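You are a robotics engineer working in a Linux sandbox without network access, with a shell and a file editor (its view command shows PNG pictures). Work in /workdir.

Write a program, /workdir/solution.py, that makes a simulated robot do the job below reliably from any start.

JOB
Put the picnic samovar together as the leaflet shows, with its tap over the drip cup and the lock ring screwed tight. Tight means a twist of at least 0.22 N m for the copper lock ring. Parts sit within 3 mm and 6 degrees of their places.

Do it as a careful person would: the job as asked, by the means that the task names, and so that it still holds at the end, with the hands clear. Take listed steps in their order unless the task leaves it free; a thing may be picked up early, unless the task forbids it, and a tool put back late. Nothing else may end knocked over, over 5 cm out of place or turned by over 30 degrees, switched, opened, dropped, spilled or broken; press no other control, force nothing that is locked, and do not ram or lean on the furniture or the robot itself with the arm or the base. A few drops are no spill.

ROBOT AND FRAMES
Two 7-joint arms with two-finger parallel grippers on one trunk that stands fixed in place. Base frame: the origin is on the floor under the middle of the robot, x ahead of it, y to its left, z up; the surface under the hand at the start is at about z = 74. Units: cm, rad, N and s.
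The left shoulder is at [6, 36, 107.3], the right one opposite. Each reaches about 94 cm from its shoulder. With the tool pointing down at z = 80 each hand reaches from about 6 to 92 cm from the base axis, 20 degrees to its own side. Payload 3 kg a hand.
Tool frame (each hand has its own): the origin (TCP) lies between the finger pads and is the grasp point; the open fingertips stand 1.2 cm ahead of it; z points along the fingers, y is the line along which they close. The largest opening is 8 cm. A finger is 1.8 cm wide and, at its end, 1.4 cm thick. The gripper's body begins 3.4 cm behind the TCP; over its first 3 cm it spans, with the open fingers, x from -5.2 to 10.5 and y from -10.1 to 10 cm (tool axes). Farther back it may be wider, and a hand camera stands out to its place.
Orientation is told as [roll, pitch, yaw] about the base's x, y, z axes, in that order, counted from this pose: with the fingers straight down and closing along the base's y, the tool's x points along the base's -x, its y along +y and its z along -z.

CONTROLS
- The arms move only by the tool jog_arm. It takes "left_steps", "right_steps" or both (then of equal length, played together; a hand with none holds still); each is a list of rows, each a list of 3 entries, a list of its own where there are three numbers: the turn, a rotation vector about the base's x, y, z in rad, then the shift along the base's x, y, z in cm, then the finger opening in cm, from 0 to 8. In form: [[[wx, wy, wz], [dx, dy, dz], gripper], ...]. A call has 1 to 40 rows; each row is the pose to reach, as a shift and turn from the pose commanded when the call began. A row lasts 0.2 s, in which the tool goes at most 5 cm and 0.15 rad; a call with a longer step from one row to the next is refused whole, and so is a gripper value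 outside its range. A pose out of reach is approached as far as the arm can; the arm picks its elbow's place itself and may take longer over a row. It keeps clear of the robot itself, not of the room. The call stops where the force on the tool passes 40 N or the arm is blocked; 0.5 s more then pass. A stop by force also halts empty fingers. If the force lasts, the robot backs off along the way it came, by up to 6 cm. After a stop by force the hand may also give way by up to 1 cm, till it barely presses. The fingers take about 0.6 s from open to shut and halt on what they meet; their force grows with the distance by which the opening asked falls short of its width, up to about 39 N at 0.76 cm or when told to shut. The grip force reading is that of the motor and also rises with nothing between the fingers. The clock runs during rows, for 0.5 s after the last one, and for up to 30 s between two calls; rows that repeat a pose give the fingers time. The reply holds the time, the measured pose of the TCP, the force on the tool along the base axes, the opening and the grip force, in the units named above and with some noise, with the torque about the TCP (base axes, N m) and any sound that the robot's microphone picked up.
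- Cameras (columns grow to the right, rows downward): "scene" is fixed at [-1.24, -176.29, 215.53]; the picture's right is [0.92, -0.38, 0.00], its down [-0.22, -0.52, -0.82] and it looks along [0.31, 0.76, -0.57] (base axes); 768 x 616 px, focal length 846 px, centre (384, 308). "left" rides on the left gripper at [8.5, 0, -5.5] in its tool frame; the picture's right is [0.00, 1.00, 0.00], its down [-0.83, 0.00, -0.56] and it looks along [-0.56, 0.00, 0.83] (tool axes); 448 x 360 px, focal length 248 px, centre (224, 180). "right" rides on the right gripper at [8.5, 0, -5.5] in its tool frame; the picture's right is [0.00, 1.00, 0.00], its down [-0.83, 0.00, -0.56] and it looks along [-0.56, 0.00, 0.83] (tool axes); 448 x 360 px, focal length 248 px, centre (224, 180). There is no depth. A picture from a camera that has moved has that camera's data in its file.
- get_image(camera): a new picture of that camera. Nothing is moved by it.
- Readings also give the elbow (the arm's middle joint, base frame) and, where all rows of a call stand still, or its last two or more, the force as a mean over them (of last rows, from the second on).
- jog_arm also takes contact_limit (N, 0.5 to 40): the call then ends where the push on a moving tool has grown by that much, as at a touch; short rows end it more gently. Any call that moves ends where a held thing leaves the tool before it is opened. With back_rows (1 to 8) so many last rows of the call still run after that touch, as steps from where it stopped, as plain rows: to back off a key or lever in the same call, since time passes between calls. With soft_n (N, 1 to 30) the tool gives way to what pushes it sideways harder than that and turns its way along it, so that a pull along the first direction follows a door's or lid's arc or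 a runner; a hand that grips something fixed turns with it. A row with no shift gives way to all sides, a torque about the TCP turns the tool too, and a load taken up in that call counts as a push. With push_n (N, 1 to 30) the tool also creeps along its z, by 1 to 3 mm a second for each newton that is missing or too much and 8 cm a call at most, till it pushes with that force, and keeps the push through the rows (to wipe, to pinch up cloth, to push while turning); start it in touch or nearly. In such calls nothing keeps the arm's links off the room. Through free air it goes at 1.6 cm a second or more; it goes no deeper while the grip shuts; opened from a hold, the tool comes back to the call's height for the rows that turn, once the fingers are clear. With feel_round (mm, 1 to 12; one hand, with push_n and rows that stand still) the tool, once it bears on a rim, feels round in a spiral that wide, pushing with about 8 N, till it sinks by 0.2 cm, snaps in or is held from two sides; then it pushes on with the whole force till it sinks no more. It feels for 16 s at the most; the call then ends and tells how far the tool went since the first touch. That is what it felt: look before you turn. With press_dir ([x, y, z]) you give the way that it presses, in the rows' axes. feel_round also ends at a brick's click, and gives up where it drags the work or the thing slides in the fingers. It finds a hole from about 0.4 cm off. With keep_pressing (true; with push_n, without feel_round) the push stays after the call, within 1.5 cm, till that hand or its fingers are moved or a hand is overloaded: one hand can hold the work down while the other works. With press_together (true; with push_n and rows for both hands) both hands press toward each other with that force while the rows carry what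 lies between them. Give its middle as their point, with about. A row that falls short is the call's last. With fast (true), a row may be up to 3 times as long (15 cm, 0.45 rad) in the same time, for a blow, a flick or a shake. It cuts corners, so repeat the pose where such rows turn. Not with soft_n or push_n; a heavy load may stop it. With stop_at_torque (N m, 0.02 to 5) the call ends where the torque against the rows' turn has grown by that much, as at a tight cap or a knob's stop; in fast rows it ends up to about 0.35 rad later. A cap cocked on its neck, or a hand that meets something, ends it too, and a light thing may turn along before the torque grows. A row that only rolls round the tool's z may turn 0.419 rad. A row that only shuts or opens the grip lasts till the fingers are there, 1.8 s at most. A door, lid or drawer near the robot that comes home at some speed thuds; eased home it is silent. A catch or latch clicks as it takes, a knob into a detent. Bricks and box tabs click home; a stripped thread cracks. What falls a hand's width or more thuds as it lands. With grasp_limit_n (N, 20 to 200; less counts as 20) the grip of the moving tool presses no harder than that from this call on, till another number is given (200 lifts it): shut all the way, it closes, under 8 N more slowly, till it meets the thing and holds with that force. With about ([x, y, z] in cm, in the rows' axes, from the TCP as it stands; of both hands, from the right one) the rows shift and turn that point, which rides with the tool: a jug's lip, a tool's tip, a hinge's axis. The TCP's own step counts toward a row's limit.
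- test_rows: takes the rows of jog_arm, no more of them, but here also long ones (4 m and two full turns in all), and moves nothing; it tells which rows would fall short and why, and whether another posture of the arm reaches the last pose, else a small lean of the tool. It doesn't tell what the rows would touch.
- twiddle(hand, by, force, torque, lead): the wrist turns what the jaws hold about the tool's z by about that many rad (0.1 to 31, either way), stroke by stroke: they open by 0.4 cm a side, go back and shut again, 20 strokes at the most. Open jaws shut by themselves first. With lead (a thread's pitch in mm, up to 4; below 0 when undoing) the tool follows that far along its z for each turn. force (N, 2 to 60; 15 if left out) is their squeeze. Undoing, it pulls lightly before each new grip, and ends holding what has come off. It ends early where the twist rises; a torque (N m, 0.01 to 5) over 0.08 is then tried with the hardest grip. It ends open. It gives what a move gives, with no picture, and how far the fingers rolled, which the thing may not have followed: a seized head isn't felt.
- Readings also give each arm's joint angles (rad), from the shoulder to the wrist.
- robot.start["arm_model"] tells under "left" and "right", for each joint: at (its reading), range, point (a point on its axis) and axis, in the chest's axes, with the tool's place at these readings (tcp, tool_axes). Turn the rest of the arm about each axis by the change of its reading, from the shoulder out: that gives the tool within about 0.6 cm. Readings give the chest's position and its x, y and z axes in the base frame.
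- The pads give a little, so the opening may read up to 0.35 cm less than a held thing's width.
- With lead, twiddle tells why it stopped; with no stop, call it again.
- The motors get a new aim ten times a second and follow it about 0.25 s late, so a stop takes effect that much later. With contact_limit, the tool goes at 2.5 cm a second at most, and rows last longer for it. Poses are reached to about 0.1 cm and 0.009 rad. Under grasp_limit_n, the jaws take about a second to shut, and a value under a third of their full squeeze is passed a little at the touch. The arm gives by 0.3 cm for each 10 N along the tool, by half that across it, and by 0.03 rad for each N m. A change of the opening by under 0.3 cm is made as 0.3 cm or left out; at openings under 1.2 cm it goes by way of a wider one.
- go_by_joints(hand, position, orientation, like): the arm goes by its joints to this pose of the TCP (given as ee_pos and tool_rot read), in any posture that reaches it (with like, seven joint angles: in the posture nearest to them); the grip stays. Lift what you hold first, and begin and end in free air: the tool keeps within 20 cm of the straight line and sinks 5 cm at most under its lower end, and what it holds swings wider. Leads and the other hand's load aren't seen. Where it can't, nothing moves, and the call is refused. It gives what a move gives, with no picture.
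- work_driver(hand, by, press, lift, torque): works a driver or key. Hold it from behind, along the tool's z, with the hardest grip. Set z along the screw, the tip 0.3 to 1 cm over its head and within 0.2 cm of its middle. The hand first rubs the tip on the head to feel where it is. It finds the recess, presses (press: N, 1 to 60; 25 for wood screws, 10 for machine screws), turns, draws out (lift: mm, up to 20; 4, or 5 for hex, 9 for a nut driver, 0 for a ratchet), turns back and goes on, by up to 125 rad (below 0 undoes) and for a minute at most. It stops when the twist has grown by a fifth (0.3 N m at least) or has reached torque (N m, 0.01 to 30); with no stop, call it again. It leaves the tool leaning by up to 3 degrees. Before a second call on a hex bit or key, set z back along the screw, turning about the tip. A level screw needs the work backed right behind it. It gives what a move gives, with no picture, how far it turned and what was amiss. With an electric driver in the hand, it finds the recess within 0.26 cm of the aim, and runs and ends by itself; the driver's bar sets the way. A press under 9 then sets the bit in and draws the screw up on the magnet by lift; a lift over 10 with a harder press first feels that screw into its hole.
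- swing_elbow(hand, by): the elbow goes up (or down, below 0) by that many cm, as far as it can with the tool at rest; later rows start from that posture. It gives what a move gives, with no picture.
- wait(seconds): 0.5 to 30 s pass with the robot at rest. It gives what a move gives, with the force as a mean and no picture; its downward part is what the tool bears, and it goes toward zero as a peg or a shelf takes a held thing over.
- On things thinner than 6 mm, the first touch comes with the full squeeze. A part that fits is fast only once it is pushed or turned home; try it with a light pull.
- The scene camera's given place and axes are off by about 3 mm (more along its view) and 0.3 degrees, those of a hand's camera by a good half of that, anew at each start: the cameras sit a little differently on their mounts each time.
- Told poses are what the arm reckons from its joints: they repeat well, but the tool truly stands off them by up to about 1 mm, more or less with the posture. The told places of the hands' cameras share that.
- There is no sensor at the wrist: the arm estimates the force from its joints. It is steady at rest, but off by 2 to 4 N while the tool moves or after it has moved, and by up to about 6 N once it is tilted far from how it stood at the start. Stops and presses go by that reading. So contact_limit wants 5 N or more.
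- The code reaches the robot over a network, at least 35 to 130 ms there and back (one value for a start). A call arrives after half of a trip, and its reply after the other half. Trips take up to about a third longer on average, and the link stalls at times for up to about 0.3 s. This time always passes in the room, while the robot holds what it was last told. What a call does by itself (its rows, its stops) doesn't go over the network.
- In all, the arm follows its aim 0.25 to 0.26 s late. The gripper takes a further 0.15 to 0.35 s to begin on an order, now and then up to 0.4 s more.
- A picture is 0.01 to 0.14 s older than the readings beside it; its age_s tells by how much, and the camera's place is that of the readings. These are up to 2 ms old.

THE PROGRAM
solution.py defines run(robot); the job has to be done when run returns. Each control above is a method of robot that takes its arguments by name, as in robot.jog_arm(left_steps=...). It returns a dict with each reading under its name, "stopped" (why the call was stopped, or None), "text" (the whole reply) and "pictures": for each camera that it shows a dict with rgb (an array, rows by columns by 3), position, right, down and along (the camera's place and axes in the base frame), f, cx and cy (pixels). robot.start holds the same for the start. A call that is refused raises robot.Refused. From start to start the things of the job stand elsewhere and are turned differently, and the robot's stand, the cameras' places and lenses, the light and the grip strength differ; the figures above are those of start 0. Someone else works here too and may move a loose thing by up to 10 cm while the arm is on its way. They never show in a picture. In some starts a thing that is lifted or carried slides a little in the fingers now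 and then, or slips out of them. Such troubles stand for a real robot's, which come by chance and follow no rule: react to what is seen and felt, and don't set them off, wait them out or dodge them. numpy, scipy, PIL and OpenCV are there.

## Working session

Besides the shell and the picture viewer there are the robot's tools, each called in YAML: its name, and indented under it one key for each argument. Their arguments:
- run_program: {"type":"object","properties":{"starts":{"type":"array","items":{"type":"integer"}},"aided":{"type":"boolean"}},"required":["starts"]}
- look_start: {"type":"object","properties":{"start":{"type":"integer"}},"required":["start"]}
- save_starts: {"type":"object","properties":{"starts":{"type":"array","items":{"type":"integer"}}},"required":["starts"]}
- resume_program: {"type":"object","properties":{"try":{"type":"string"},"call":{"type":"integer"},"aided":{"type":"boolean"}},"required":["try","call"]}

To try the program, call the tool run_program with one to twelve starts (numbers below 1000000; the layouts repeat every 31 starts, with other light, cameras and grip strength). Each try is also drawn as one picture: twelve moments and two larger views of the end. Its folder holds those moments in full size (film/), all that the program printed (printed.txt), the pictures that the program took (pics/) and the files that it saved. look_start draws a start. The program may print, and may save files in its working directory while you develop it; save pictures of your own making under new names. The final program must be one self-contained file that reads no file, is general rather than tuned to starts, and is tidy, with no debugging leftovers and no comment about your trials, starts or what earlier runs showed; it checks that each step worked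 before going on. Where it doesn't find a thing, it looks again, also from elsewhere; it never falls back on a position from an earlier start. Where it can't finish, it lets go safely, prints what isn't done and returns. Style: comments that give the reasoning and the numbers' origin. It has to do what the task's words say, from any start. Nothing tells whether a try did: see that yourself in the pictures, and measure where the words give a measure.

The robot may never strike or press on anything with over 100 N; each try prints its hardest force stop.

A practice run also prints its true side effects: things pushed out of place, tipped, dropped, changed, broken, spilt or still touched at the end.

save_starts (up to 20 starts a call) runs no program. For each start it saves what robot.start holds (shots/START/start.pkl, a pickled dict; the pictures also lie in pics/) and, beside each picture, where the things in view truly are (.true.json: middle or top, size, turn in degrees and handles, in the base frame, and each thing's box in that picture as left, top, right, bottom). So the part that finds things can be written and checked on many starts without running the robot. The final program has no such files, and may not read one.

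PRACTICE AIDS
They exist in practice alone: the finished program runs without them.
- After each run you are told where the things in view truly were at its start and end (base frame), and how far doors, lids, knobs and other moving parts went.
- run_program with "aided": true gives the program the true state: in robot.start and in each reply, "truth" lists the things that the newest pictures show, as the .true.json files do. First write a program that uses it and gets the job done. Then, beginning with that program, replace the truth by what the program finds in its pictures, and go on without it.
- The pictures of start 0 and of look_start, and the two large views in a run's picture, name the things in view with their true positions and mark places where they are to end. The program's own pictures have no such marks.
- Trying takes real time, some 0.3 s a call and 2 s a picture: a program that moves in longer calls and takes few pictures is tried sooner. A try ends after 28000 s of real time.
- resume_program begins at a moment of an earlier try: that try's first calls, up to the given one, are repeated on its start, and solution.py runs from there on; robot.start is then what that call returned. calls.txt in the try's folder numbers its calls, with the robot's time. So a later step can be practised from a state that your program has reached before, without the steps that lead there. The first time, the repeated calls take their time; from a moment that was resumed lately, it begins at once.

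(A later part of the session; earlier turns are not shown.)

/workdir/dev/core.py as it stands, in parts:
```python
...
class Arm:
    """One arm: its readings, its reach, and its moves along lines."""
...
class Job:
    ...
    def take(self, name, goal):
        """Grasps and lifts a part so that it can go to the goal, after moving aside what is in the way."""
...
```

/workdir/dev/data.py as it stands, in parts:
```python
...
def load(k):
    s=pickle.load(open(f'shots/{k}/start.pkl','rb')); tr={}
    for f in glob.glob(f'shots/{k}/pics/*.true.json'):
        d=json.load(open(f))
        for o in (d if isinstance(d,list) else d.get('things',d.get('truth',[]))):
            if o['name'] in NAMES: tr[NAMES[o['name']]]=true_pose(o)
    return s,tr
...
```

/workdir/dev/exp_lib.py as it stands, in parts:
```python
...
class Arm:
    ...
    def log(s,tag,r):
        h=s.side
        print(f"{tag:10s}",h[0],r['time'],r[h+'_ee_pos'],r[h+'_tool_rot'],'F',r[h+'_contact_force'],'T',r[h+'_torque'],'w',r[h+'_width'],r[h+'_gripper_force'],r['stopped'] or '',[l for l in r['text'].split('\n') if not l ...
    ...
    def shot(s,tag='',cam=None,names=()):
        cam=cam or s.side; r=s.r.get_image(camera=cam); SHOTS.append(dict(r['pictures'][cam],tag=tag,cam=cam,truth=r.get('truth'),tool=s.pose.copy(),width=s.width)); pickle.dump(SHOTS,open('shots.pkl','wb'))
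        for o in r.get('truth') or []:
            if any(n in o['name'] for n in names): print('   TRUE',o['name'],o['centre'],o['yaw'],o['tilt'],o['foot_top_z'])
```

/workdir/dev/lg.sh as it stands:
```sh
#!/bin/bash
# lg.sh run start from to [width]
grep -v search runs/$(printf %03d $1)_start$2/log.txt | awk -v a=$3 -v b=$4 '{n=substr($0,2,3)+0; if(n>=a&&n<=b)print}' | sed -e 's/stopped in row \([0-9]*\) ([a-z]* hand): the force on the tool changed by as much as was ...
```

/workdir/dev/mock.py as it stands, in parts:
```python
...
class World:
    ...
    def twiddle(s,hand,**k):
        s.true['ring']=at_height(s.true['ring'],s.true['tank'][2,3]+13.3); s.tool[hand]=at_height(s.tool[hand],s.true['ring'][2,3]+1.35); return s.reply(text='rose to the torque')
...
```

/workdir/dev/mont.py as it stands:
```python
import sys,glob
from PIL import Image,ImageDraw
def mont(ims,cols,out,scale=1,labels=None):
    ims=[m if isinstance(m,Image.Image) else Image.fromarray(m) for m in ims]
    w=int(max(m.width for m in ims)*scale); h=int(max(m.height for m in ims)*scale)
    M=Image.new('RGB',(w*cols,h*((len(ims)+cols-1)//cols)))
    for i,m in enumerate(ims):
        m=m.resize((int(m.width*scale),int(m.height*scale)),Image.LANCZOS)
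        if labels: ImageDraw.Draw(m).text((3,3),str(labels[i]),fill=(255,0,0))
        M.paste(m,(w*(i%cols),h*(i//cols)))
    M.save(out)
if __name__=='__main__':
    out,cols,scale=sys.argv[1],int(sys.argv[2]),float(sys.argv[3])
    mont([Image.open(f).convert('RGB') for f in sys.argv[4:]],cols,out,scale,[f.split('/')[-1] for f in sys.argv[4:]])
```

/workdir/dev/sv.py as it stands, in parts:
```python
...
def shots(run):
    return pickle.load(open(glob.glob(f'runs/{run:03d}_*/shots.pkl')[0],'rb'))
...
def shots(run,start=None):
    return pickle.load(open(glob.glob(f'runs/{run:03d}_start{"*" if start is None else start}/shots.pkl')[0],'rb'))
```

```bash
cd /workdir && grep -n "MISHAP\|STUD\|PLAN\|CHECK" runs/019_start8/log.txt | cut -c1-200; dev/lg.sh 19 8 52 112 190 | grep -v "jog_ . [0-9]*  *\[" | tail -75
```

```text
61:[ 11    15] PLAN foot cost 0.3 left grasp [-0.83 -0.   -0.  ] w6.36 put [-1.07  0.    0.  ] goal [72.82  4.67 74.  ] h-1.1 t0.0
88:[ 29    70] PLAN cup cost 1.6 left grasp [ 0.79 -0.   -0.  ] w5.6 put [-0.49  0.    0.  ] goal [61.94  4.26 74.4 ] h-73.0 t0.0
127:[ 49    98] CHECK_SEAT cup off [0.   0.01 0.  ] askew -0.0
129:[ 49    98] PLAN drawer cost 10.1 right grasp [ 1.52 -0.2  -0.  ] w1.2 put [ 1.6 -0.2  0. ] goal [73.    0.55 74.4 ] h1.7 t0.0
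175:[ 69   126] STUDY drawer
204:[ 80   153] STUDIED drawer [ 70.66 -27.83  76.57] h121.4 t175.9 43s TRUE (array([ 70.6 , -27.87,  74.6 ]), 0, 80)
219:[ 92   153] PLAN drawer cost 46.0 right grasp [ 1.49 -0.33  0.03] w1.18 put [1.49 1.15 0.  ] goal [ 70.84 -27.    81.2 ] h175.3 t91.6
246:[110   193] STUDY drawer
269:    _log("STUDY", name); t0 = time.time(); _study(self, name, views); p = self.table.poses.get(name); t = _TRUTH.get(name)
[ 61 118] look 14 right
[ 64 120] look 15 left
[ 69 126] look 16 left
[ 69 126] fit tray [14, 15, 16] s0.4 sup 0.51 sh 1.00 n2045 [ 75.83 -27.24 73.89] h177.2 t0.0 d[ 0.02 -0.02 -0.11] 
[ 69 126] fit tray [14, 15, 16] s0.4 sup 0.50 sh 1.00 n1728 [73.38 38.09 73.98] h-4.9 t0.0 d[ 0. -0.01 -0.02] 
[ 69 126] fit tray [14, 15, 16] s0.4 sup 0.45 sh 1.00 n2060 [ 76.34 -27.24 73.85] h177.1 t0.0 d[ 0.1 0.23 -0.34] 
[ 69 126] fit tray [14, 15, 16] s0.4 sup 0.50 sh 1.00 n1728 [73.38 38.09 73.99] h175.1 t0.0 d[ 0.03 -0.01 -0.04] 
[ 69 126] fit tray [14, 15, 16] s0.4 sup 0.42 sh 1.00 n2043 [ 75.82 -27.38 73.93] h-2.5 t0.0 d[0.06 0.37 0.01] 
[ 69 126] fit stack [14, 15, 16] s0.4 sup 0.60 sh 1.00 n2797 [72.81 4.67 74.02] h2.0 t0.0 d[-0.06 0.07 0.02] 
[ 69 126] fit lid [14, 15, 16] s0.2 sup 0.70 sh 1.00 n688 [ 84.56 -33.96 74.54] h0.0 t0.0 d[ 0. -0.01 -0.06] ERR [-0.04 0.04 -0.06] h0.0 tt0
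[ 69 126] fit tank [14, 15, 16] s0.2 sup 0.50 sh 0.85 n820 [80.4 42.08 74.52] h-5.1 t0.0 d[-0.03 -0.03 -0.08] ERR [ 0.04 0.03 -0.08] h-0.1 tt0
[ 69 126] fit pot [14, 15, 16] s0.2 sup 0.48 sh 1.00 n905 [ 79.72 -21.7 74.49] h-3.0 t0.0 d[-0.01 0.01 -0.11] ERR [-0.07 -0. -0.11] h-0.0 tt0
[ 69 126] fit ring [14, 15, 16] s0.2 sup 0.90 sh 1.00 n182 [63.86 46.49 74.54] h-0.0 t0.0 d[-0.02 -0.02 -0.06] ERR [-0.04 0.09 -0.06] h0.0 tt0
[ 69 126] fit cover [14, 15, 16] s0.2 sup 0.69 sh 1.00 n120 [ 65.92 -34.42 74.61] h-0.0 t0.0 d[-0.01 0.01 0.01] ERR [-0.08 -0.02 0.01] h0.0 tt0
[ 69 126] fit key [14, 15, 16] s0.2 sup 0.60 sh 0.92 n99 [63.33 30.93 74.6 ] h-3.4 t0.0 d[ 0.01 -0.04 -0. ] ERR [-0.07 0.03 -0. ] h1.6 tt0
[ 69 126] fit grate [14, 15, 16] s0.2 sup 0.62 sh 1.00 n299 [72.31 30.18 74.51] h-0.0 t0.0 d[-0.01 -0.01 -0.09] ERR [-0.09 -0.02 -0.09] h0.0 tt0
[ 69 126] fit drawer [14, 15, 16] s0.2 sup 0.08 sh 1.00 n855 [ 66.41 -24.27 74.61] h-5.1 t0.0 d[-0.13 0.01 0.01] ERR [-4.19 3.6 0.01] h-2.1 tt0
[ 69 126] fit crown [14, 15, 16] s0.2 sup 0.59 sh 1.00 n441 [ 74.47 -35.39 74.53] h0.0 t0.0 d[ 0. 0. -0.07] ERR [-0.03 0.01 -0.07] h0.0 tt0
[ 69 126] fit drawer [14, 15, 16] s0.2 sup 0.60 sh 1.00 n851 [ 70.59 -27.91 74.59] h-3.0 t0.0 d[ 0.02 0.04 -0.05] ERR [-0.01 -0.04 -0.01] h-0.0 tt0
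[ 69 126] fit drawer [14, 15, 16] s0.2 sup 0.59 sh 1.00 n851 [ 70.59 -27.9 74.59] h-3.0 t0.0 d[ 0.03 -0.03 -0.01] ERR [-0.01 -0.04 -0.01] h-0.0 tt0
[ 69 126] STUDY drawer
[ 74 145] look 17 right
[ 77 149] look 18 right
[ 80 153] look 19 right
[ 80 153] fit drawer [17, 18, 19] s0.25 sup 0.54 sh 1.00 n1246 [ 70.58 -27.89 74.7 ] h-2.7 t0.3 d[-0.01 0.02 0.1 ] ERR [-0.02 -0.02 0.1 ] h0.3 tt0
[ 80 153] fit drawer [17, 18, 19] s0.25 sup 0.58 sh 0.92 n1147 [ 70.57 -27.92 74.74] h-3.1 t3.2 d[-0.1 0.04 -0.03] ERR [-0.03 -0.05 0.14] h-0.1 tt0
[ 80 153] fit drawer [17, 18, 19] s0.25 sup 0.54 sh 1.00 n1377 [ 70.64 -27.96 76.48] h-47.4 t179.4 d[0.08 0.06 0.03] ERR [ 0.04 -0.1 1.88] h-44.4 tt0
[ 80 153] fit drawer [17, 18, 19] s0.25 sup 0.46 sh 0.93 n1236 [ 70.57 -27.82 76.58] h-155.2 t166.0 d[ 0.17 -0.01 -0.26] ERR [-0.03 0.04 1.98] h-152.2 tt0
[ 80 153] fit drawer [17, 18, 19] s0.25 sup 0.52 sh 1.00 n1239 [ 70.6 -27.71 74.68] h-1.6 t6.8 d[-0.04 0.06 0.11] ERR [0. 0.15 0.08] h1.4 tt0
[ 80 153] fit drawer [17, 18, 19] s0.25 sup 0.58 sh 0.98 n1142 [ 70.49 -27.81 76.64] h-54.6 t162.0 d[ 0.22 0.08 -0.05] ERR [-0.11 0.05 2.04] h-51.6 tt0
[ 80 153] fit drawer [17, 18, 19] s0.25 sup 0.38 sh 1.00 n943 [ 70.61 -28.02 76.11] h-2.4 t18.2 d[ 0.06 0.06 -0.22] ERR [ 0.01 -0.15 1.51] h0.6 tt0
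[ 80 153] fit drawer [17, 18, 19] s0.25 sup 0.47 sh 1.00 n1370 [ 70.63 -27.87 76.61] h130.3 t176.2 d[ 0.03 0.04 -0.36] ERR [ 0.03 -0.01 2.01] h133.3 tt0
[ 80 153] fit drawer [17, 18, 19] s0.25 sup 0.54 sh 1.00 n1054 [ 70.94 -28. 75.32] h-3.9 t20.0 d[ 0.18 0.06 -0.41] ERR [ 0.34 -0.14 0.72] h-0.9 tt0
[ 80 153] fit drawer [17, 18, 19] s0.25 sup 0.60 sh 0.95 n1166 [ 70.56 -27.94 74.73] h-3.0 t3.4 d[-0.05 0.05 0.04] ERR [-0.04 -0.07 0.13] h-0.0 tt0
[ 80 153] fit drawer [17, 18, 19] s0.25 sup 0.61 sh 0.97 n1357 [ 70.65 -27.84 76.55] h177.9 t176.0 d[ 0.07 -0.06 0.07] ERR [0.05 0.03 1.95] h-179.1 tt0
[ 80 153] fit drawer [17, 18, 19] s0.25 sup 0.61 sh 1.00 n1407 [ 70.66 -27.83 76.57] h121.4 t175.9 d[ 0.12 0.07 -0.2 ] ERR [0.05 0.04 1.97] h124.4 tt0
[ 80 153] fit drawer [17, 18, 19] s0.25 sup 0.45 sh 0.98 n1010 [ 70.75 -27.72 74.63] h-0.6 t9.0 d[ 0. 0.16 -0.02] ERR [0.15 0.15 0.03] h2.4 tt0
[ 80 153] fit drawer [17, 18, 19] s0.25 sup 0.56 sh 1.00 n1104 [ 70.95 -27.97 75.29] h-3.7 t19.5 d[ 0.23 0.02 -0.33] ERR [ 0.34 -0.11 0.69] h-0.7 tt0
[ 80 153] fit drawer [17, 18, 19] s0.25 sup 0.54 sh 0.99 n1147 [ 70.47 -27.81 76.72] h-57.4 t162.4 d[ 0.02 -0.07 -0.19] ERR [-0.13 0.06 2.12] h-54.4 tt0
[ 80 153] fit drawer [17, 18, 19] s0.25 sup 0.49 sh 1.00 n1228 [ 70.42 -27.75 77.02] h-121.6 t169.7 d[ 0.05 -0.21 -0.58] ERR [-0.18 0.11 2.42] h-118.6 tt0
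[ 80 153] fit drawer [17, 18, 19] s0.25 sup 0.45 sh 0.97 n1116 [ 70.39 -27.97 76.1 ] h-4.6 t15.7 d[-0.08 -0. -0.11] ERR [-0.22 -0.11 1.5 ] h-1.6 tt0
[ 80 153] STUDIED drawer [ 70.66 -27.83 76.57] h121.4 t175.9 43s TRUE (array([ 70.6 , -27.87, 74.6 ]), 0, 80)
[ 80 153] STAND_UP drawer
[ 80 153] SHIFT drawer 
[ 81 153] test every row is in reach
[ 82 153] test every row is in reach
[ 83 153] test every row is in reach
[ 84 153] test every row is in reach
[ 85 153] test every row is in reach
[ 86 153] test every row is in reach
[ 87 153] test every row is in reach
[ 88 153] test every row is in reach
[ 89 153] test every row is in reach
[ 90 153] test every row is in reach
[ 91 153] test every row is in reach
[ 92 153] test every row is in reach
[ 92 153] PLAN drawer cost 46.0 right grasp [ 1.49 -0.33 0.03] w1.18 put [1.49 1.15 0. ] goal [ 70.84 -27. 81.2 ] h175.3 t91.6
[ 95 172] look 20 right
[ 95 172] fit drawer [20] s0.175 sup 0.72 sh 1.00 n354 [ 70.57 -27.87 76.6 ] h147.2 t177.3 d[-0.09 -0.04 0.02] ERR [-0.03 -0.01 2. ] h150.2 tt0
[ 95 172] GRASP drawer 
[ 96 175] jog_ r 10 {cl8} [70.52, -30.43, 78.6] [0.019, -0.354, 1.529] F [-2.0, -1.0, 1.4] w 2.44 0.0 
[ 97 175] look 21 right
[ 97 175] fit drawer [21] s0.05 sup 0.83 sh 0.54 n192 [ 70.62 -27.89 76.62] h144.9 t177.4 d[ 0.05 -0.01 0.02] ERR [ 0.02 -0.02 2.02] h147.9 tt0
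[ 98 177] jog_ r 7 {cl8} [70.54, -29.51, 76.22] [0.012, -0.351, 1.524] F [-1.9, -0.9, 2.0] w 2.44 0.0 
[ 99 177] look 22 right
[ 99 177] fit drawer [22] s0.05 sup 0.73 sh 0.65 n229 [ 70.61 -27.9 76.62] h152.0 t177.8 d[-0.01 -0.01 0.01] ERR [ 0.01 -0.03 2.02] h155.0 tt0
[ 99 177] watch key:0.40/0.5 cover:0.70/0.6 drawer:0.75/0.6 ring:0.48/0.6 foot:0.57/0.7 crown:0.79/0.4
[105 187] look 23 right
[105 187] fit drawer* [23] s0.06 sup 0.85 sh 0.55 n196 [ 70.86 -27.02 83.69] h175.4 t91.7 d[ 0. -0.02 0.03] ERR [0.19 2.75 6.79] h179.4 tt86
[105 187] fit drawer* [23] s0.35 sup 0.87 sh 0.55 n195 [ 70.86 -27.02 83.73] h175.7 t91.8 d[ 0. -0.02 0.08] ERR [0.19 2.75 6.83] h179.7 tt86
[106 187] test every row is in reach
[108 190] jog_ r 9 {cl6} [70.82, -27.53, 82.86] [0.012, 1.161, 1.501] F [2.3, -1.0, -1.0] w 1.16 26.9 TOUCH 7; the commanded pose now lies on the row's line, as far along as t 
[108 190] LET_GO right 
[110 193] STUDY drawer
[110 193] END 370 s real
```

View /workdir/runs/019_start12/film.png

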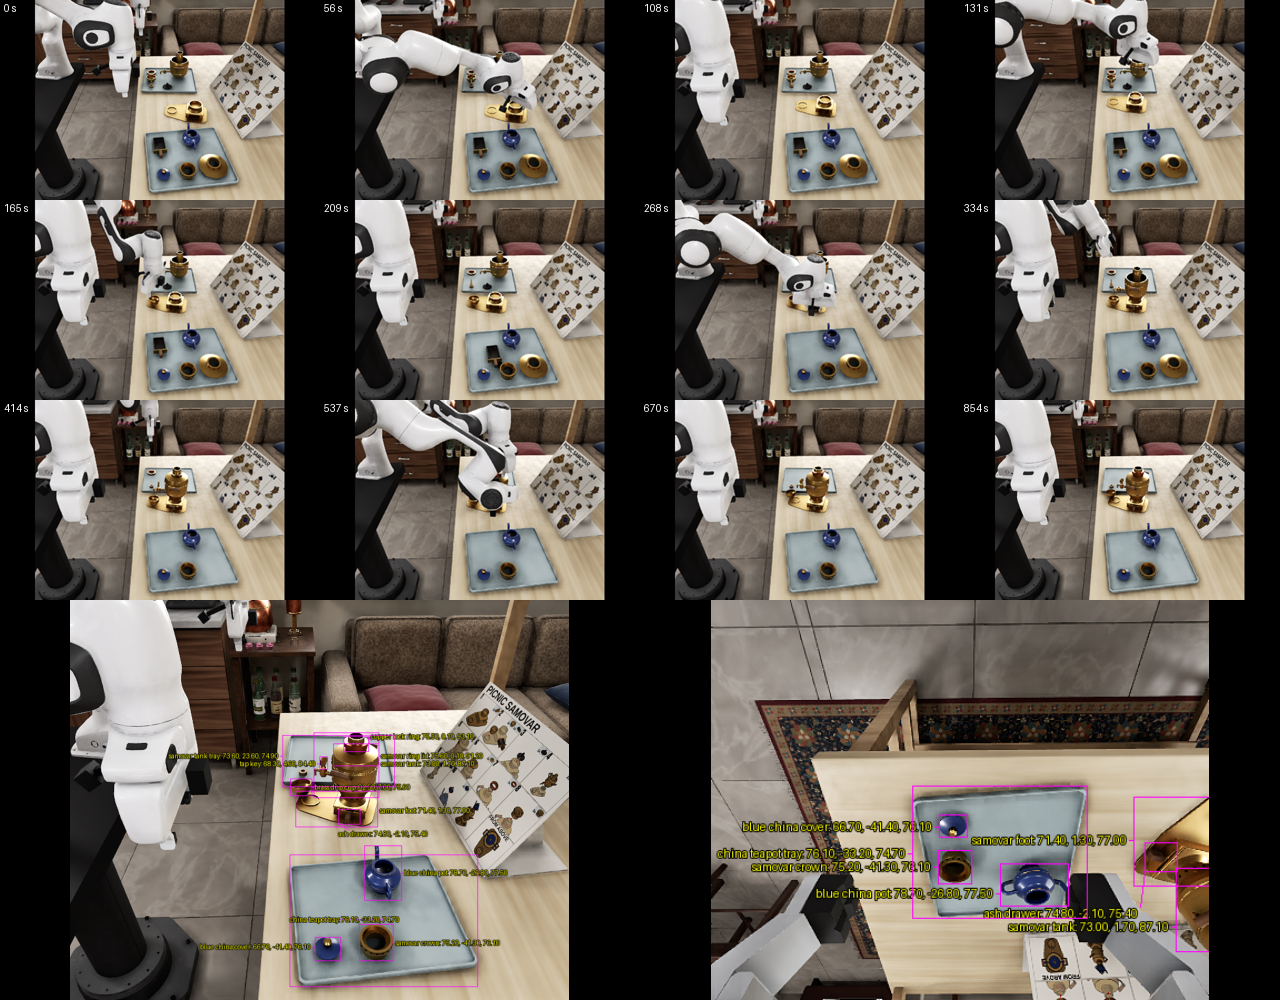

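```bash
cd /workdir && grep -n "MISHAP\|STUDIED\|HOLD_T\|FREE_T\|TIGHTEN" runs/019_start12/log.txt | cut -c1-160 | head -24; n=$(grep -m1 "TIGHTEN" runs/019_start12/log.txt | cut -c2-4); dev/lg.sh 19 12 $n $((n+42)) 330 | head -70
```

```text
88:[ 23    60] MISHAP in shift the foot slipped out of the fingers
277:[109   222] STUDIED drawer [ 71.18 -35.78  74.6 ] h6.2 t0.0 45s TRUE (array([ 71.16, -35.76,  74.6 ]), 0, 109)
530:[247   439] TIGHTEN
533:[249   444] HOLD_TANK right 
553:[266   565] FREE_TANK right
561:[272   575] MISHAP in tighten the tank is not where it was
595:[287   595] TIGHTEN
598:[289   618] HOLD_TANK right 
605:[294   625] MISHAP in hold_tank the fingers met something at the tank's handle
606:[294   625] FREE_TANK right
612:[299   633] MISHAP in tighten the fingers met something at the tank's handle
644:[312   648] TIGHTEN
647:[314   671] HOLD_TANK right 
654:[319   679] MISHAP in hold_tank the fingers met something at the tank's handle
655:[319   679] FREE_TANK right
661:[324   687] MISHAP in tighten the fingers met something at the tank's handle
693:[337   703] TIGHTEN
696:[339   726] HOLD_TANK right 
703:[344   735] MISHAP in hold_tank the fingers met something at the tank's handle
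704:[344   735] FREE_TANK right
710:[349   743] MISHAP in tighten the fingers met something at the tank's handle
741:[362   758] TIGHTEN
744:[364   782] HOLD_TANK right 
751:[369   789] MISHAP in hold_tank the fingers met something at the tank's handle
[247 439] look 62 left
[247 439] fit tank [62] s0.1 sup 0.65 sh 0.53 n503 [74.92 -0.25 79.21] h-11.7 t0.0 d[-0.01 0. 0.01] ERR [0.01 0.05 0.01] h0.3 tt0
[247 439] fit ring [62] s0.15 sup 0.80 sh 0.73 n132 [74.95 -0.28 93.08] h-26.8 t0.4 d[ 0.04 -0.03 -0.02] ERR [ 0.05 0.02 -0.02] h0.0 tt0
[247 439] CHECK_SEAT ring off [ 0.04 -0.03 0. ] askew -0.0
[247 439] TIGHTEN
[248 443] jog_ l 13 [45.97, 39.98, 104.97] [-0.003, -0.002, -0.004] F [3.0, -0.1, -0.2] w 7.56 0.1 
[249 444] jog_ l 2 [46.03, 40.06, 105.02] [-0.001, -0.002, 0.005] F [3.1, 0.0, 0.6] w 7.56 0.0 
[249 444] HOLD_TANK right 
[250 448] jog_ r 15 [72.29, -13.06, 93.33] [0.002, -1.101, 1.365] F [-7.5, -0.2, -1.0] w 7.99 0.1 
[251 448] jog_ r 2 [72.23, -13.17, 91.56] [0.002, -1.101, 1.365] F [-6.5, -1.0, -0.5] w 7.99 0.1 
[252 448] look 63 right
[252 448] fit tank [63] s0.25 sup 0.58 sh 0.82 n446 [74.95 -0.28 79.13] h-11.2 t0.0 d[ 0.03 -0.04 -0.07] ERR [ 0.04 0.01 -0.07] h0.8 tt0
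[253 450] jog_ r 3 [72.9, -10.59, 90.15] [0.003, -1.101, 1.375] F [-6.7, 0.1, -2.8] w 7.99 0.0 
[254 452] jog_ r 8 {cl8} [73.4, -7.92, 88.86] [0.002, -1.101, 1.375] F [-6.9, 0.6, -1.6] w 7.99 0.0 
[255 454] jog_ r 3 [73.37, -7.92, 88.85] [0.002, -1.101, 1.367] F [-5.0, -0.3, -3.0] w 5.66 18.8 
[256 455] jog_ r 4 [73.62, -7.95, 88.86] [-0.002, -1.098, 1.4] F [-7.7, -0.7, -2.1] w 5.66 18.8 
[257 459] jog_ l 13 [75.01, -0.36, 100.54] [0.002, 0.004, -0.002] F [2.4, -1.3, 2.7] w 7.56 0.1 
[258 461] jog_ l 2 [74.99, -0.33, 100.34] [0.002, 0.004, -0.002] F [2.2, -1.1, 2.8] w 7.56 0.1 
[259 461] look 64 left
[259 461] fit ring [64] s0.1 sup 0.73 sh 0.73 n130 [75.02 -0.3 93.07] h-25.2 t0.0 d[ 0.03 0.02 -0.03] ERR [ 0.12 0. -0.03] h0.0 tt0
[260 463] jog_ l 4 [75.04, -0.3, 96.48] [0.002, -0.005, -0.002] F [1.6, -0.3, 1.2] w 7.56 0.1 
[261 464] jog_ l 6 {cl8} [75.03, -0.31, 94.47] [0.002, 0.0, 0.005] F [1.2, 0.9, 0.7] w 7.56 0.0 
[262 537] twid l 0 {'by': 25, 'force': 15, 'torque': 0.35, 'lead': 2.0} [74.88, -0.36, 93.91] [0.0, 0.002, -2.608] F [0.9, -1.1, 1.0] w 7.03 0.1 the twist at the wrist rose to the torque asked for ['fingers rolled: 18.867', 'strokes: 8']
[263 538] twid l 0 {'by': 25, 'force': 15, 'torque': 0.35, 'lead': 2.0} [74.86, -0.58, 94.08] [-0.004, 0.004, -2.604] F [0.6, -3.1, 2.0] w 5.33 9.7 the force on the tool passed its limit at 52 N (the readings are from after the stop); the commanded pose is now the measured one ['stops so far: 1, the hardest at 52 N', 'fingers ro
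[264 550] twid l 0 {'by': 25, 'force': 15, 'torque': 0.35, 'lead': 2.0} [75.03, -0.37, 93.95] [-0.004, 0.0, -2.777] F [0.9, -1.1, 0.4] w 6.84 0.0 the twist at the wrist rose to the torque asked for ['stops so far: 1, the hardest at 52 N', 'fingers rolled: 0.017', 'strokes: 2']
[265 563] twid l 0 {'by': 25, 'force': 15, 'torque': 0.35, 'lead': 2.0} [74.91, -0.32, 94.14] [-0.007, -0.005, -3.086] F [0.3, 0.5, 2.8] w 6.96 0.9 the twist at the wrist rose to the torque asked for ['stops so far: 1, the hardest at 52 N', 'fingers rolled: 0.262', 'strokes: 2']
[266 565] jog_ l 6 [74.87, -0.29, 100.13] [-0.007, -0.005, -3.086] F [1.7, 0.0, 1.5] w 7.46 0.1 ['stops so far: 1, the hardest at 52 N']
[266 565] FREE_TANK right
[267 567] jog_ r 3 [73.49, -7.93, 88.81] [0.009, -1.098, 1.402] F [-7.2, -1.3, -1.8] w 7.99 0.2 ['stops so far: 1, the hardest at 52 N']
[268 568] jog_ r 4 [72.64, -13.1, 91.6] [0.008, -1.098, 1.398] F [-6.6, 0.9, -3.0] w 7.99 0.1 ['stops so far: 1, the hardest at 52 N']
[269 569] jog_ r 1 [72.66, -13.13, 93.29] [0.01, -1.096, 1.398] F [-7.0, 0.3, -3.3] w 7.99 0.1 ['stops so far: 1, the hardest at 52 N']
[270 573] jog_ r 15 [46.08, -39.96, 104.96] [-0.004, 0.0, 0.0] F [-1.7, -0.2, 0.6] w 7.99 0.0 ['stops so far: 1, the hardest at 52 N']
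[271 575] jog_ r 2 [46.01, -40.06, 105.08] [-0.004, 0.0, 0.0] F [-1.2, 1.4, -0.5] w 7.99 0.0 ['stops so far: 1, the hardest at 52 N']
[272 575] look 65 left
[272 575] fit tank [65] s0.1 sup 0.27 sh 0.53 n434 [75.12 -0.11 79.06] h-9.8 t0.0 d[ 0.14 0.15 -0.14] ERR [-0.34 -0.23 -0.14] h21.2 tt0
[272 575] MISHAP in tighten the tank is not where it was
[272 575] FREE_HANDS
[273 576] jog_ l 3 [74.68, -0.22, 104.03] [-0.007, -0.005, -3.086] F [2.6, -0.5, 0.9] w 7.46 0.0 ['stops so far: 1, the hardest at 52 N']
[274 577] jog_ r 2 [46.01, -40.06, 105.07] [-0.004, 0.0, 0.0] F [-1.1, 0.7, 0.3] w 7.99 0.0 ['stops so far: 1, the hardest at 52 N']
[274 577] SURVEY ring
[275 583] jog_ l 26 [46.02, 40.05, 105.01] [0.0, 0.0, -0.002] F [1.4, -1.4, 1.5] w 7.46 0.0 ['stops so far: 1, the hardest at 52 N']
[276 584] jog_ l 2 [45.97, 39.98, 104.96] [0.0, 0.002, -0.005] F [1.9, -1.6, 1.6] w 7.46 0.1 ['stops so far: 1, the hardest at 52 N']
[277 586] jog_ r 5 [59.92, -31.93, 103.96] [0.004, -0.004, 0.0] F [-1.3, -1.3, 1.5] w 7.99 0.0 ['stops so far: 1, the hardest at 52 N']
[278 586] jog_ r 2 [60.0, -32.05, 104.04] [0.005, 0.003, 0.0] F [-0.6, 0.4, -0.9] w 7.99 0.0 ['stops so far: 1, the hardest at 52 N']
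[279 586] look 66 right
[280 588] jog_ l 5 [60.05, 29.9, 103.98] [0.002, 0.004, 0.004] F [2.3, 1.0, 1.5] w 7.97 0.0 ['stops so far: 1, the hardest at 52 N']
[281 589] jog_ l 2 [60.0, 30.07, 104.06] [0.0, -0.007, 0.004] F [2.2, 0.6, 0.7] w 7.97 0.1 ['stops so far: 1, the hardest at 52 N']
[282 589] look 67 left
[283 591] jog_ r 5 [45.93, -40.03, 104.89] [-0.003, -0.002, 0.003] F [-0.7, 1.0, -0.4] w 7.99 0.0 ['stops so far: 1, the hardest at 52 N']
[284 592] jog_ r 2 [46.03, -39.93, 105.06] [-0.003, -0.002, 0.003] F [-0.3, -0.2, 1.9] w 7.99 0.1 ['stops so far: 1, the hardest at 52 N']
[285 594] jog_ l 8 [59.97, 1.02, 103.97] [-0.002, -0.002, -0.004] F [1.0, 0.1, 1.9] w 7.97 0.1 ['stops so far: 1, the hardest at 52 N']
[286 595] jog_ l 2 [60.02, 1.0, 103.97] [0.005, 0.005, -0.003] F [1.8, -0.1, 1.3] w 7.97 0.1 ['stops so far: 1, the hardest at 52 N']
[287 595] look 68 left
[287 595] fit tray [66, 67, 68] s0.4 sup 0.54 sh 1.00 n1751 [ 75.53 -32.89 73.86] h-175.4 t0.0 d[-0.03 0.02 -0.14] 
[287 595] fit tray [66, 67, 68] s0.4 sup 0.58 sh 1.00 n2182 [73.1 23.93 73.98] h176.3 t0.0 d[-0.01 0.07 -0.02] 
[287 595] fit tray [66, 67, 68] s0.4 sup 0.52 sh 1.00 n1764 [ 75.55 -32.84 73.77] h4.7 t0.0 d[ 0.02 -0.01 0.02] 
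[287 595] fit tray [66, 67, 68] s0.4 sup 0.58 sh 1.00 n2184 [73.11 23.93 73.97] h-3.6 t0.0 d[ 0.02 -0.01 0.03] 
[287 595] fit tray [66, 67, 68] s0.4 sup 0.57 sh 1.00 n2177 [73.09 23.94 74.01] h-3.6 t0.0 d[ 0.03 0.07 -0.16] 
[287 595] fit stack [66, 67, 68] s0.4 sup 0.32 sh 1.00 n4306 [75.47 0.2 73.95] h-14.7 t0.0 d[ 0.52 0.42 -0.05] 
[287 595] fit stack [66, 67, 68] s0.4 sup 0.37 sh 1.00 n4333 [75.54 0.17 73.93] h-17.2 t0.0 d[-0.09 0. 0.03] 
[287 595] fit pot [66, 67, 68] s0.2 sup 0.58 sh 1.00 n901 [ 78.64 -26.85 74.48] h4.4 t0.0 d[-0.03 0.02 -0.12] ERR [-0.07 0.15 -0.12] h0.4 tt0
[287 595] fit cover [66, 67, 68] s0.2 sup 0.88 sh 1.00 n122 [ 66.62 -41.29 74.63] h0.0 t0.0 d[-0.01 0.03 0.03] ERR [-0.08 0.11 0.03] h-0.0 tt0
[287 595] fit crown [66, 67, 68] s0.2 sup 0.70 sh 1.00 n314 [ 75.2 -41.13 74.59] h0.0 t0.0 d[-0.02 0.04 -0.01] ERR [-0. 0.17 -0.01] h-0.0 tt0
[287 595] TIGHTEN
[288 616] jog_ l 11 [45.97, 39.94, 105.0] [-0.002, 0.0, 0.001] F [3.1, 0.2, 2.3] w 7.97 0.1 ['stops so far: 1, the hardest at 52 N']
[289 618] jog_ l 2 [46.0, 40.03, 105.02] [0.0, 0.0, 0.001] F [3.4, 0.1, 2.5] w 7.97 0.1 ['stops so far: 1, the hardest at 52 N']
[289 618] HOLD_TANK right 
```

```bash
cd /workdir && grep -n twiddle runs/019_start12/calls.txt; grep -h "twid" runs/01[69]_start*/log.txt | sed -e "s/{'by.*2.0}//" -e 's/the twist at the wrist rose to the torque asked for/ROSE/' | cut -c1-190; ls runs/019_start12/film | head -20; cat dev/exp_lib.py
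```

```text
262:262 536.6 s twiddle
263:263 537.8 s twiddle
264:264 550.2 s twiddle
265:265 563.2 s twiddle
[223   462]   twid l 0  [75.75, 2.22, 93.86] [0.0, -0.007, -2.592] F [0.8, 0.1, 1.0] w 7.0 0.0 ROSE ['fingers rolled: 19.111', 'strokes: 8']
[224   474]   twid l 0  [75.78, 2.21, 93.85] [-0.002, -0.007, -2.631] F [0.9, 0.4, 0.6] w 6.8 0.0 ROSE ['fingers rolled: 0.017', 'strokes: 2']
[259   546]   twid l 0  [76.13, 2.1, 93.85] [0.002, 0.005, -0.058] F [-0.5, 1.5, 1.0] w 6.9 0.2 ROSE ['fingers rolled: 0.035', 'strokes: 2']
[260   558]   twid l 0  [76.08, 2.11, 93.86] [0.002, 0.005, -0.085] F [-0.2, 1.3, 0.9] w 6.92 0.0 ROSE ['fingers rolled: 0.017', 'strokes: 2']
[203   397]   twid l 0  [74.05, 0.33, 93.93] [0.002, 0.007, -2.996] F [0.4, 0.7, 0.5] w 7.11 0.0 ROSE ['fingers rolled: 19.251', 'strokes: 8']
[204   408]   twid l 0  [74.04, 0.34, 93.94] [0.002, 0.006, -3.013] F [0.2, 1.7, 0.0] w 6.83 0.1 ROSE ['fingers rolled: 0.017', 'strokes: 2']
[242   484]   twid l 0  [74.13, 0.39, 93.85] [-0.004, -0.002, -0.345] F [-0.6, 0.8, 0.8] w 7.11 0.0 ROSE ['fingers rolled: 0.314', 'strokes: 2']
[243   496]   twid l 0  [74.11, 0.4, 93.87] [-0.003, -0.002, -0.363] F [-1.0, 1.8, 0.6] w 6.9 0.1 ROSE ['fingers rolled: 0.017', 'strokes: 2']
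[227   443]   twid l 0  [74.99, -0.06, 93.85] [0.0, -0.007, -2.323] F [1.2, -0.5, 0.2] w 6.88 0.1 ROSE ['fingers rolled: 18.884', 'strokes: 8']
[228   456]   twid l 0  [74.99, -0.07, 93.84] [0.0, -0.005, -2.36] F [0.4, 0.1, 0.5] w 6.91 0.0 ROSE ['fingers rolled: 0.017', 'strokes: 2']
[203   383]   twid r 0  [75.52, -2.05, 93.86] [0.003, -0.009, -1.403] F [-0.4, 1.1, 1.2] w 7.05 0.0  ['fingers rolled: 17.104', 'strokes: 6']
[204   407]   twid r 0  [75.51, -2.0, 93.88] [-0.003, -0.003, 0.571] F [0.6, -0.4, 1.4] w 7.08 0.0 ROSE ['fingers rolled: 2.164', 'strokes: 3']
[205   419]   twid r 0  [75.53, -2.0, 93.88] [-0.003, -0.002, 0.548] F [0.4, 0.7, 1.0] w 6.9 0.0 ROSE ['fingers rolled: 0.0', 'strokes: 2']
[228   457]   twid l 0  [74.61, 4.07, 93.94] [0.002, 0.007, -2.871] F [-1.4, -1.4, -0.6] w 6.99 0.1 ROSE ['fingers rolled: 19.251', 'strokes: 8']
[229   470]   twid l 0  [74.59, 4.07, 93.94] [0.0, 0.007, -2.902] F [2.0, 0.4, -1.8] w 6.88 0.0 ROSE ['fingers rolled: 0.017', 'strokes: 2']
[223   442]   twid l 0  [75.58, 0.11, 94.05] [0.002, 0.0, -2.461] F [-0.9, -0.2, 0.1] w 7.04 0.0 ROSE ['fingers rolled: 18.867', 'strokes: 8']
[224   454]   twid l 0  [75.62, 0.12, 94.05] [0.002, -0.004, -2.466] F [-0.5, 1.1, 0.2] w 6.92 0.0 ROSE ['fingers rolled: 0.0', 'strokes: 2']
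[213   425]   twid l 0  [74.2, -2.74, 94.07] [0.012, 0.007, -2.272] F [0.2, -0.2, -1.3] w 6.99 0.0 ROSE ['fingers rolled: 18.884', 'strokes: 8']
[214   438]   twid l 0  [74.28, -2.76, 94.06] [0.004, 0.007, -2.319] F [1.1, 0.5, -0.4] w 6.95 0.0 ROSE ['fingers rolled: 0.035', 'strokes: 2']
[262   537]   twid l 0  [74.88, -0.36, 93.91] [0.0, 0.002, -2.608] F [0.9, -1.1, 1.0] w 7.03 0.1 ROSE ['fingers rolled: 18.867', 'strokes: 8']
[263   538]   twid l 0  [74.86, -0.58, 94.08] [-0.004, 0.004, -2.604] F [0.6, -3.1, 2.0] w 5.33 9.7 the force on the tool passed its limit at 52 N (the readings are from after the stop); the
[264   550]   twid l 0  [75.03, -0.37, 93.95] [-0.004, 0.0, -2.777] F [0.9, -1.1, 0.4] w 6.84 0.0 ROSE ['stops so far: 1, the hardest at 52 N', 'fingers rolled: 0.017', 'strokes: 2']
[265   563]   twid l 0  [74.91, -0.32, 94.14] [-0.007, -0.005, -3.086] F [0.3, 0.5, 2.8] w 6.96 0.9 ROSE ['stops so far: 1, the hardest at 52 N', 'fingers rolled: 0.262', 'strokes: 2']
[213   424]   twid r 0  [75.27, -2.2, 93.83] [-0.003, -0.003, -1.419] F [-0.8, 0.0, 0.6] w 7.0 0.1  ['fingers rolled: 17.104', 'strokes: 6']
[214   449]   twid r 0  [75.35, -2.16, 93.77] [-0.002, 0.003, 0.705] F [-1.8, -1.5, -0.3] w 6.88 0.0 ROSE ['fingers rolled: 1.937', 'strokes: 3']
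[215   462]   twid r 0  [75.33, -2.17, 93.76] [-0.002, 0.002, 0.693] F [-1.2, -0.5, -0.4] w 6.98 0.0 ROSE ['fingers rolled: 0.017', 'strokes: 2']
00_0s.png
01_56s.png
02_108s.png
03_131s.png
04_165s.png
05_209s.png
06_268s.png
07_334s.png
08_414s.png
09_537s.png
10_670s.png
11_854s.png
import pickle
np.set_printoptions(suppress=True,precision=2,linewidth=200)
def tool(at,yaw=0,pitch=0,roll=0): return frame(at,Rotation.from_euler('xyz',[roll,pitch,yaw]).as_matrix()@TOOL_DOWN)
SHOTS=[]
class Arm:
    def __init__(s,robot,side):
        s.r,s.side=robot,side; s.take(robot.start); s.g=8.0 if s.width>7.8 else 0
    def take(s,r):
        s.last=r; h=s.side; a=r[h+'_tool_rot']; s.pose=tool(r[h+'_ee_pos'],a[2],a[1],a[0]); s.force=np.array(r[h+'_contact_force']); s.width=r[h+'_width']; return r
    def log(s,tag,r):
        h=s.side
        print(f"{tag:10s}",h[0],r['time'],r[h+'_ee_pos'],r[h+'_tool_rot'],'F',r[h+'_contact_force'],'T',r[h+'_torque'],'w',r[h+'_width'],r[h+'_gripper_force'],r['stopped'] or '',[l for l in r['text'].split('\n') if not l.startswith(('left','right','chest','time'))] or '')
    def go(s,*poses,g=None,v=4.0,w=0.13,hold=0,tag='',**kw):
        s.g=s.g if g is None else g; path=[]; a=s.pose
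        for b in poses:
            d=b[:3,3]-a[:3,3]; rv=turn_vector(b[:3,:3]@a[:3,:3].T); n=max(1,int(np.ceil(max(np.linalg.norm(d)/v,np.linalg.norm(rv)/w))))
            path+=[frame(a[:3,3]+d*k/n,turn(rv*k/n)@a[:3,:3]) for k in range(1,n+1)]; a=b
        path+=[a]*hold
        for k in range(0,len(path),40):
            rows=[[turn_vector(p[:3,:3]@s.pose[:3,:3].T).tolist(),(p[:3,3]-s.pose[:3,3]).tolist(),s.g] for p in path[k:k+40]]
            r=s.take(s.r.jog_arm(**{s.side+'_steps':rows},**kw))
            if r['stopped']: break
        s.log(tag,r); return r
    def grip(s,g,**kw): return s.go(s.pose,g=g,hold=2,tag='grip',**kw)
    def by(s,d,**kw): return s.go(shifted(s.pose,d),**kw)
    def over(s,p,z,**kw):
        a=s.pose.copy(); a[2,3]=max(z,a[2,3]); b=p.copy(); b[2,3]=max(z,p[2,3]); return s.go(a,b,p,**kw)
    def shot(s,tag='',cam=None,names=()):
        cam=cam or s.side; r=s.r.get_image(camera=cam); SHOTS.append(dict(r['pictures'][cam],tag=tag,cam=cam,truth=r.get('truth'),tool=s.pose.copy(),width=s.width)); pickle.dump(SHOTS,open('shots.pkl','wb'))
        for o in r.get('truth') or []:
            if any(n in o['name'] for n in names): print('   TRUE',o['name'],o['centre'],o['yaw'],o['tilt'],o['foot_top_z'])
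```

```bash
cd /workdir && cp solution.py dev/solution_keep.py && cat dev/core.py dev/exp_lib.py > solution.py && cat >> solution.py <<'E'

def run(robot):
    L,R=Arm(robot,'left'),Arm(robot,'right'); N=('tank','foot','lock','key','cup','lid')
    L.log('start',robot.start); R.log('start',robot.start)
    R.shot('a',names=N); L.shot('b',names=N); R.shot('s',cam='scene',names=N)
    for i in range(4):
        r=L.take(robot.twiddle(hand='left',by=25,force=15,torque=0.35,lead=2.0)); L.log('tw',r); R.take(r); R.log('  hold',r)
        R.shot('a',names=N); R.shot('s',cam='scene',names=N)
E
```

```text
(no output)
```

resume_program:
  try: "019_start12"
  call: 262
  aided: true

```text
start 12: the program ran to its end; ended at 587 s after 15 calls; force stops 0; side effects: picnic samovar tank is still touched; picture: runs/020_start12/film.png
truly, at the start (base frame, cm): samovar foot middle [79.5, -6.9, 77.0], turned -103.0 degrees; ash drawer middle [65.8, -29.4, 75.6], turned -86.0 degrees; samovar tank middle [76.9, 27.4, 82.5], turned -94.0 degrees; iron grate middle [72.0, 15.2, 76.0], turned -94.0 degrees; samovar ring lid middle [85.1, -38.5, 75.9], turned -86.0 degrees; tap key middle [63.0, 15.7, 77.2], turned -94.0 degrees; brass drip cup middle [63.0, 22.7, 75.9], turned -94.0 degrees; samovar crown middle [75.2, -41.3, 76.1], turned -86.0 degrees; blue china cover middle [66.7, -41.4, 76.1], turned -86.0 degrees; blue china pot middle [78.7, -26.8, 77.5], turned -86.0 degrees; copper lock ring middle [63.2, 31.2, 75.2], turned -94.0 degrees; china teapot tray middle [76.1, -33.2, 74.7], turned -86.0 degrees; samovar tank tray middle [73.6, 23.6, 74.9], turned -94.0 degrees
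truly, at the end (base frame, cm): samovar foot middle [70.9, 0.5, 77.0], turned -100.0 degrees; ash drawer middle [74.7, -2.5, 75.4], turned -100.0 degrees; samovar tank middle [72.6, 0.3, 87.3], turned -104.0 degrees; samovar ring lid middle [75.6, -0.5, 91.3], turned -56.0 degrees; tap key middle [70.3, 5.7, 75.3], turned -93.0 degrees; brass drip cup middle [64.3, 1.6, 75.7], turned -162.0 degrees; samovar crown middle [75.2, -41.3, 76.1], turned -86.0 degrees; blue china cover middle [66.7, -41.4, 76.1], turned -86.0 degrees; blue china pot middle [78.7, -26.8, 77.5], turned -86.0 degrees; copper lock ring middle [75.6, -0.5, 93.2], turned -130.0 degrees; china teapot tray middle [76.1, -33.2, 74.7], turned -86.0 degrees; samovar tank tray middle [73.6, 23.6, 74.9], turned -94.0 degrees; samovar leaflet middle [108.4, -3.5, 87.3], turned -85.0 degrees
7, -1.1] T [0.25, -0.44, -0.83] w 5.64 18.5 the twist at the wrist rose to the torque asked for ['fingers rolled: 0.017', 'strokes: 2', 'stopped: the twist at the wrist rose to the torque asked for']
   TRUE samovar foot [70.9, 0.5, 77.0] -100.0 0 [74.0, 80.0]
   TRUE samovar tank [72.5, 0.2, 87.2] -103.0 1 [79.1, 95.4]
   TRUE samovar ring lid [75.5, -0.5, 91.3] -56.0 1 [89.8, 92.7]
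   TRUE tap key [70.3, 5.7, 75.3] -93.0 70 [73.2, 77.4]
   TRUE brass drip cup [64.3, 1.6, 75.7] -162.0 0 [74.4, 77.0]
   TRUE copper lock ring [75.5, -0.5, 93.2] -130.0 1 [92.5, 93.8]
   TRUE samovar tank tray [73.6, 23.6, 74.9] -94.0 0 [74.0, 75.8]
   TRUE samovar foot [70.9, 0.5, 77.0] -100.0 0 [74.0, 80.0]
   TRUE samovar tank [72.5, 0.2, 87.2] -103.0 1 [79.1, 95.4]
   TRUE samovar ring lid [75.5, -0.5, 91.3] -56.0 1 [89.8, 92.7]
   TRUE tap key [70.3, 5.7, 75.3] -93.0 70 [73.2, 77.4]
   TRUE brass drip cup [64.3, 1.6, 75.7] -162.0 0 [74.4, 77.0]
   TRUE copper lock ring [75.5, -0.5, 93.2] -130.0 1 [92.5, 93.8]
   TRUE samovar tank tray [73.6, 23.6, 74.9] -94.0 0 [74.0, 75.8]
tw         l 587.2 [74.86, -0.51, 94.06] [-0.012, 0.004, -3.126] F [2.6, -0.5, 2.1] T [-0.01, 0.31, 0.08] w 6.94 0.1 the twist at the wrist rose to the torque asked for ['fingers rolled: 0.017', 'strokes: 2', 'stopped: the twist at the wrist rose to the torque asked for']
  hold     r 587.2 [73.61, -7.93, 88.84] [-0.007, -1.098, 1.408] F [-9.0, 1.4, -1.8] T [0.36, -0.57, -0.7] w 5.64 17.8 the twist at the wrist rose to the torque asked for ['fingers rolled: 0.017', 'strokes: 2', 'stopped: the twist at the wrist rose to the torque asked for']
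   TRUE samovar foot [70.9, 0.5, 77.0] -100.0 0 [74.0, 80.0]
   TRUE samovar tank [72.6, 0.3, 87.3] -104.0 2 [79.1, 95.5]
   TRUE samovar ring lid [75.6, -0.5, 91.3] -56.0 2 [89.8, 92.8]
   TRUE tap key [70.3, 5.7, 75.3] -93.0 70 [73.2, 77.4]
   TRUE brass drip cup [64.3, 1.6, 75.7] -162.0 0 [74.4, 77.0]
   TRUE copper lock ring [75.6, -0.5, 93.2] -130.0 2 [92.5, 93.9]
   TRUE samovar tank tray [73.6, 23.6, 74.9] -94.0 0 [74.0, 75.8]
   TRUE samovar foot [70.9, 0.5, 77.0] -100.0 0 [74.0, 80.0]
   TRUE samovar tank [72.6, 0.3, 87.3] -104.0 2 [79.1, 95.5]
   TRUE samovar ring lid [75.6, -0.5, 91.3] -56.0 2 [89.8, 92.8]
   TRUE tap key [70.3, 5.7, 75.3] -93.0 70 [73.2, 77.4]
   TRUE brass drip cup [64.3, 1.6, 75.7] -162.0 0 [74.4, 77.0]
   TRUE copper lock ring [75.6, -0.5, 93.2] -130.0 2 [92.5, 93.9]
   TRUE samovar tank tray [73.6, 23.6, 74.9] -94.0 0 [74.0, 75.8]
```

```bash
cd /workdir && grep -v "tray" runs/020_start12/printed.txt | awk '!s[$0]++' | cut -c1-230 | head -50; python - <<'E'
import sys; sys.path.append('dev')
import pickle,cv2,numpy as np
from mont import mont
S=pickle.load(open('runs/020_start12/shots.pkl','rb'))
ims=[]
for i in (0,2,3,4,5,6):
    s=S[i]; im=s['rgb']
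    if s['cam']=='scene': im=im[150:400,330:640]
    ims.append(cv2.resize(np.ascontiguousarray(im),(600,480),interpolation=cv2.INTER_CUBIC))
mont(ims,3,'dev/a.png')
E
```

```text
start      l 536.6 [74.88, -0.38, 93.93] [0.0, 0.002, -2.608] F [0.9, -1.1, 1.0] T [-0.04, 0.08, 0.16] w 7.03 0.0 the twist at the wrist rose to the torque asked for ['fingers rolled: 18.867', 'strokes: 8', 'stopped: the twist at 
start      r 536.6 [73.63, -7.95, 88.84] [-0.002, -1.098, 1.403] F [-7.0, 0.2, -2.3] T [0.48, -0.42, -0.48] w 5.66 18.7 the twist at the wrist rose to the torque asked for ['fingers rolled: 18.867', 'strokes: 8', 'stopped: the twi
   TRUE samovar foot [70.6, 0.6, 77.0] -102.0 0 [74.0, 80.0]
   TRUE samovar tank [72.1, 0.1, 87.1] -100.0 0 [79.2, 95.0]
   TRUE samovar ring lid [75.0, -0.4, 91.2] -52.0 0 [89.9, 92.5]
   TRUE tap key [66.5, 1.1, 84.4] -100.0 0 [81.8, 87.0]
   TRUE brass drip cup [64.2, 1.9, 75.7] -165.0 0 [74.4, 77.0]
   TRUE copper lock ring [74.9, -0.4, 93.1] -126.0 0 [92.5, 93.7]
tw         l 549.0 [74.9, -0.46, 94.02] [0.002, 0.004, -2.662] F [1.2, 0.0, 0.7] T [0.0, 0.25, 0.15] w 6.96 0.1 the twist at the wrist rose to the torque asked for ['heard: thud', 'fingers rolled: 0.017', 'strokes: 2', 'stopped: t
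  hold     r 549.0 [73.63, -7.95, 88.81] [-0.005, -1.096, 1.405] F [-7.7, -0.4, -1.7] T [0.23, -0.52, -0.49] w 5.66 18.7 the twist at the wrist rose to the torque asked for ['heard: thud', 'fingers rolled: 0.017', 'strokes: 2', 's
   TRUE samovar foot [70.9, 0.5, 77.0] -100.0 0 [74.0, 80.0]
   TRUE samovar tank [72.4, 0.2, 87.1] -102.0 0 [79.1, 95.1]
   TRUE samovar ring lid [75.3, -0.3, 91.2] -54.0 0 [89.9, 92.6]
   TRUE tap key [70.3, 5.7, 75.3] -93.0 70 [73.2, 77.4]
   TRUE brass drip cup [64.3, 1.6, 75.7] -162.0 0 [74.4, 77.0]
   TRUE copper lock ring [75.2, -0.3, 93.1] -128.0 0 [92.5, 93.8]
tw         l 562.4 [74.89, -0.41, 94.05] [-0.004, 0.005, -3.072] F [2.0, -1.1, 0.8] T [0.18, 0.19, 0.05] w 7.01 0.1 the twist at the wrist rose to the torque asked for ['fingers rolled: 0.384', 'strokes: 2', 'stopped: the twist at
  hold     r 562.4 [73.6, -7.92, 88.82] [-0.005, -1.098, 1.407] F [-8.4, 3.1, -1.0] T [0.25, -0.53, -0.69] w 5.64 18.0 the twist at the wrist rose to the torque asked for ['fingers rolled: 0.384', 'strokes: 2', 'stopped: the twist
   TRUE samovar tank [72.5, 0.2, 87.2] -103.0 1 [79.1, 95.3]
   TRUE samovar ring lid [75.4, -0.4, 91.3] -56.0 1 [89.8, 92.7]
   TRUE copper lock ring [75.4, -0.5, 93.2] -129.0 1 [92.5, 93.8]
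tw         l 574.6 [74.9, -0.5, 94.06] [-0.008, 0.005, -3.096] F [2.3, -1.1, 0.0] T [-0.03, 0.3, 0.04] w 6.82 0.1 the twist at the wrist rose to the torque asked for ['fingers rolled: 0.017', 'strokes: 2', 'stopped: the twist at t
  hold     r 574.6 [73.61, -7.93, 88.83] [-0.007, -1.096, 1.407] F [-9.5, 1.7, -1.1] T [0.25, -0.44, -0.83] w 5.64 18.5 the twist at the wrist rose to the torque asked for ['fingers rolled: 0.017', 'strokes: 2', 'stopped: the twis
   TRUE samovar tank [72.5, 0.2, 87.2] -103.0 1 [79.1, 95.4]
   TRUE samovar ring lid [75.5, -0.5, 91.3] -56.0 1 [89.8, 92.7]
   TRUE copper lock ring [75.5, -0.5, 93.2] -130.0 1 [92.5, 93.8]
tw         l 587.2 [74.86, -0.51, 94.06] [-0.012, 0.004, -3.126] F [2.6, -0.5, 2.1] T [-0.01, 0.31, 0.08] w 6.94 0.1 the twist at the wrist rose to the torque asked for ['fingers rolled: 0.017', 'strokes: 2', 'stopped: the twist a
  hold     r 587.2 [73.61, -7.93, 88.84] [-0.007, -1.098, 1.408] F [-9.0, 1.4, -1.8] T [0.36, -0.57, -0.7] w 5.64 17.8 the twist at the wrist rose to the torque asked for ['fingers rolled: 0.017', 'strokes: 2', 'stopped: the twist
   TRUE samovar tank [72.6, 0.3, 87.3] -104.0 2 [79.1, 95.5]
   TRUE samovar ring lid [75.6, -0.5, 91.3] -56.0 2 [89.8, 92.8]
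   TRUE copper lock ring [75.6, -0.5, 93.2] -130.0 2 [92.5, 93.9]
```

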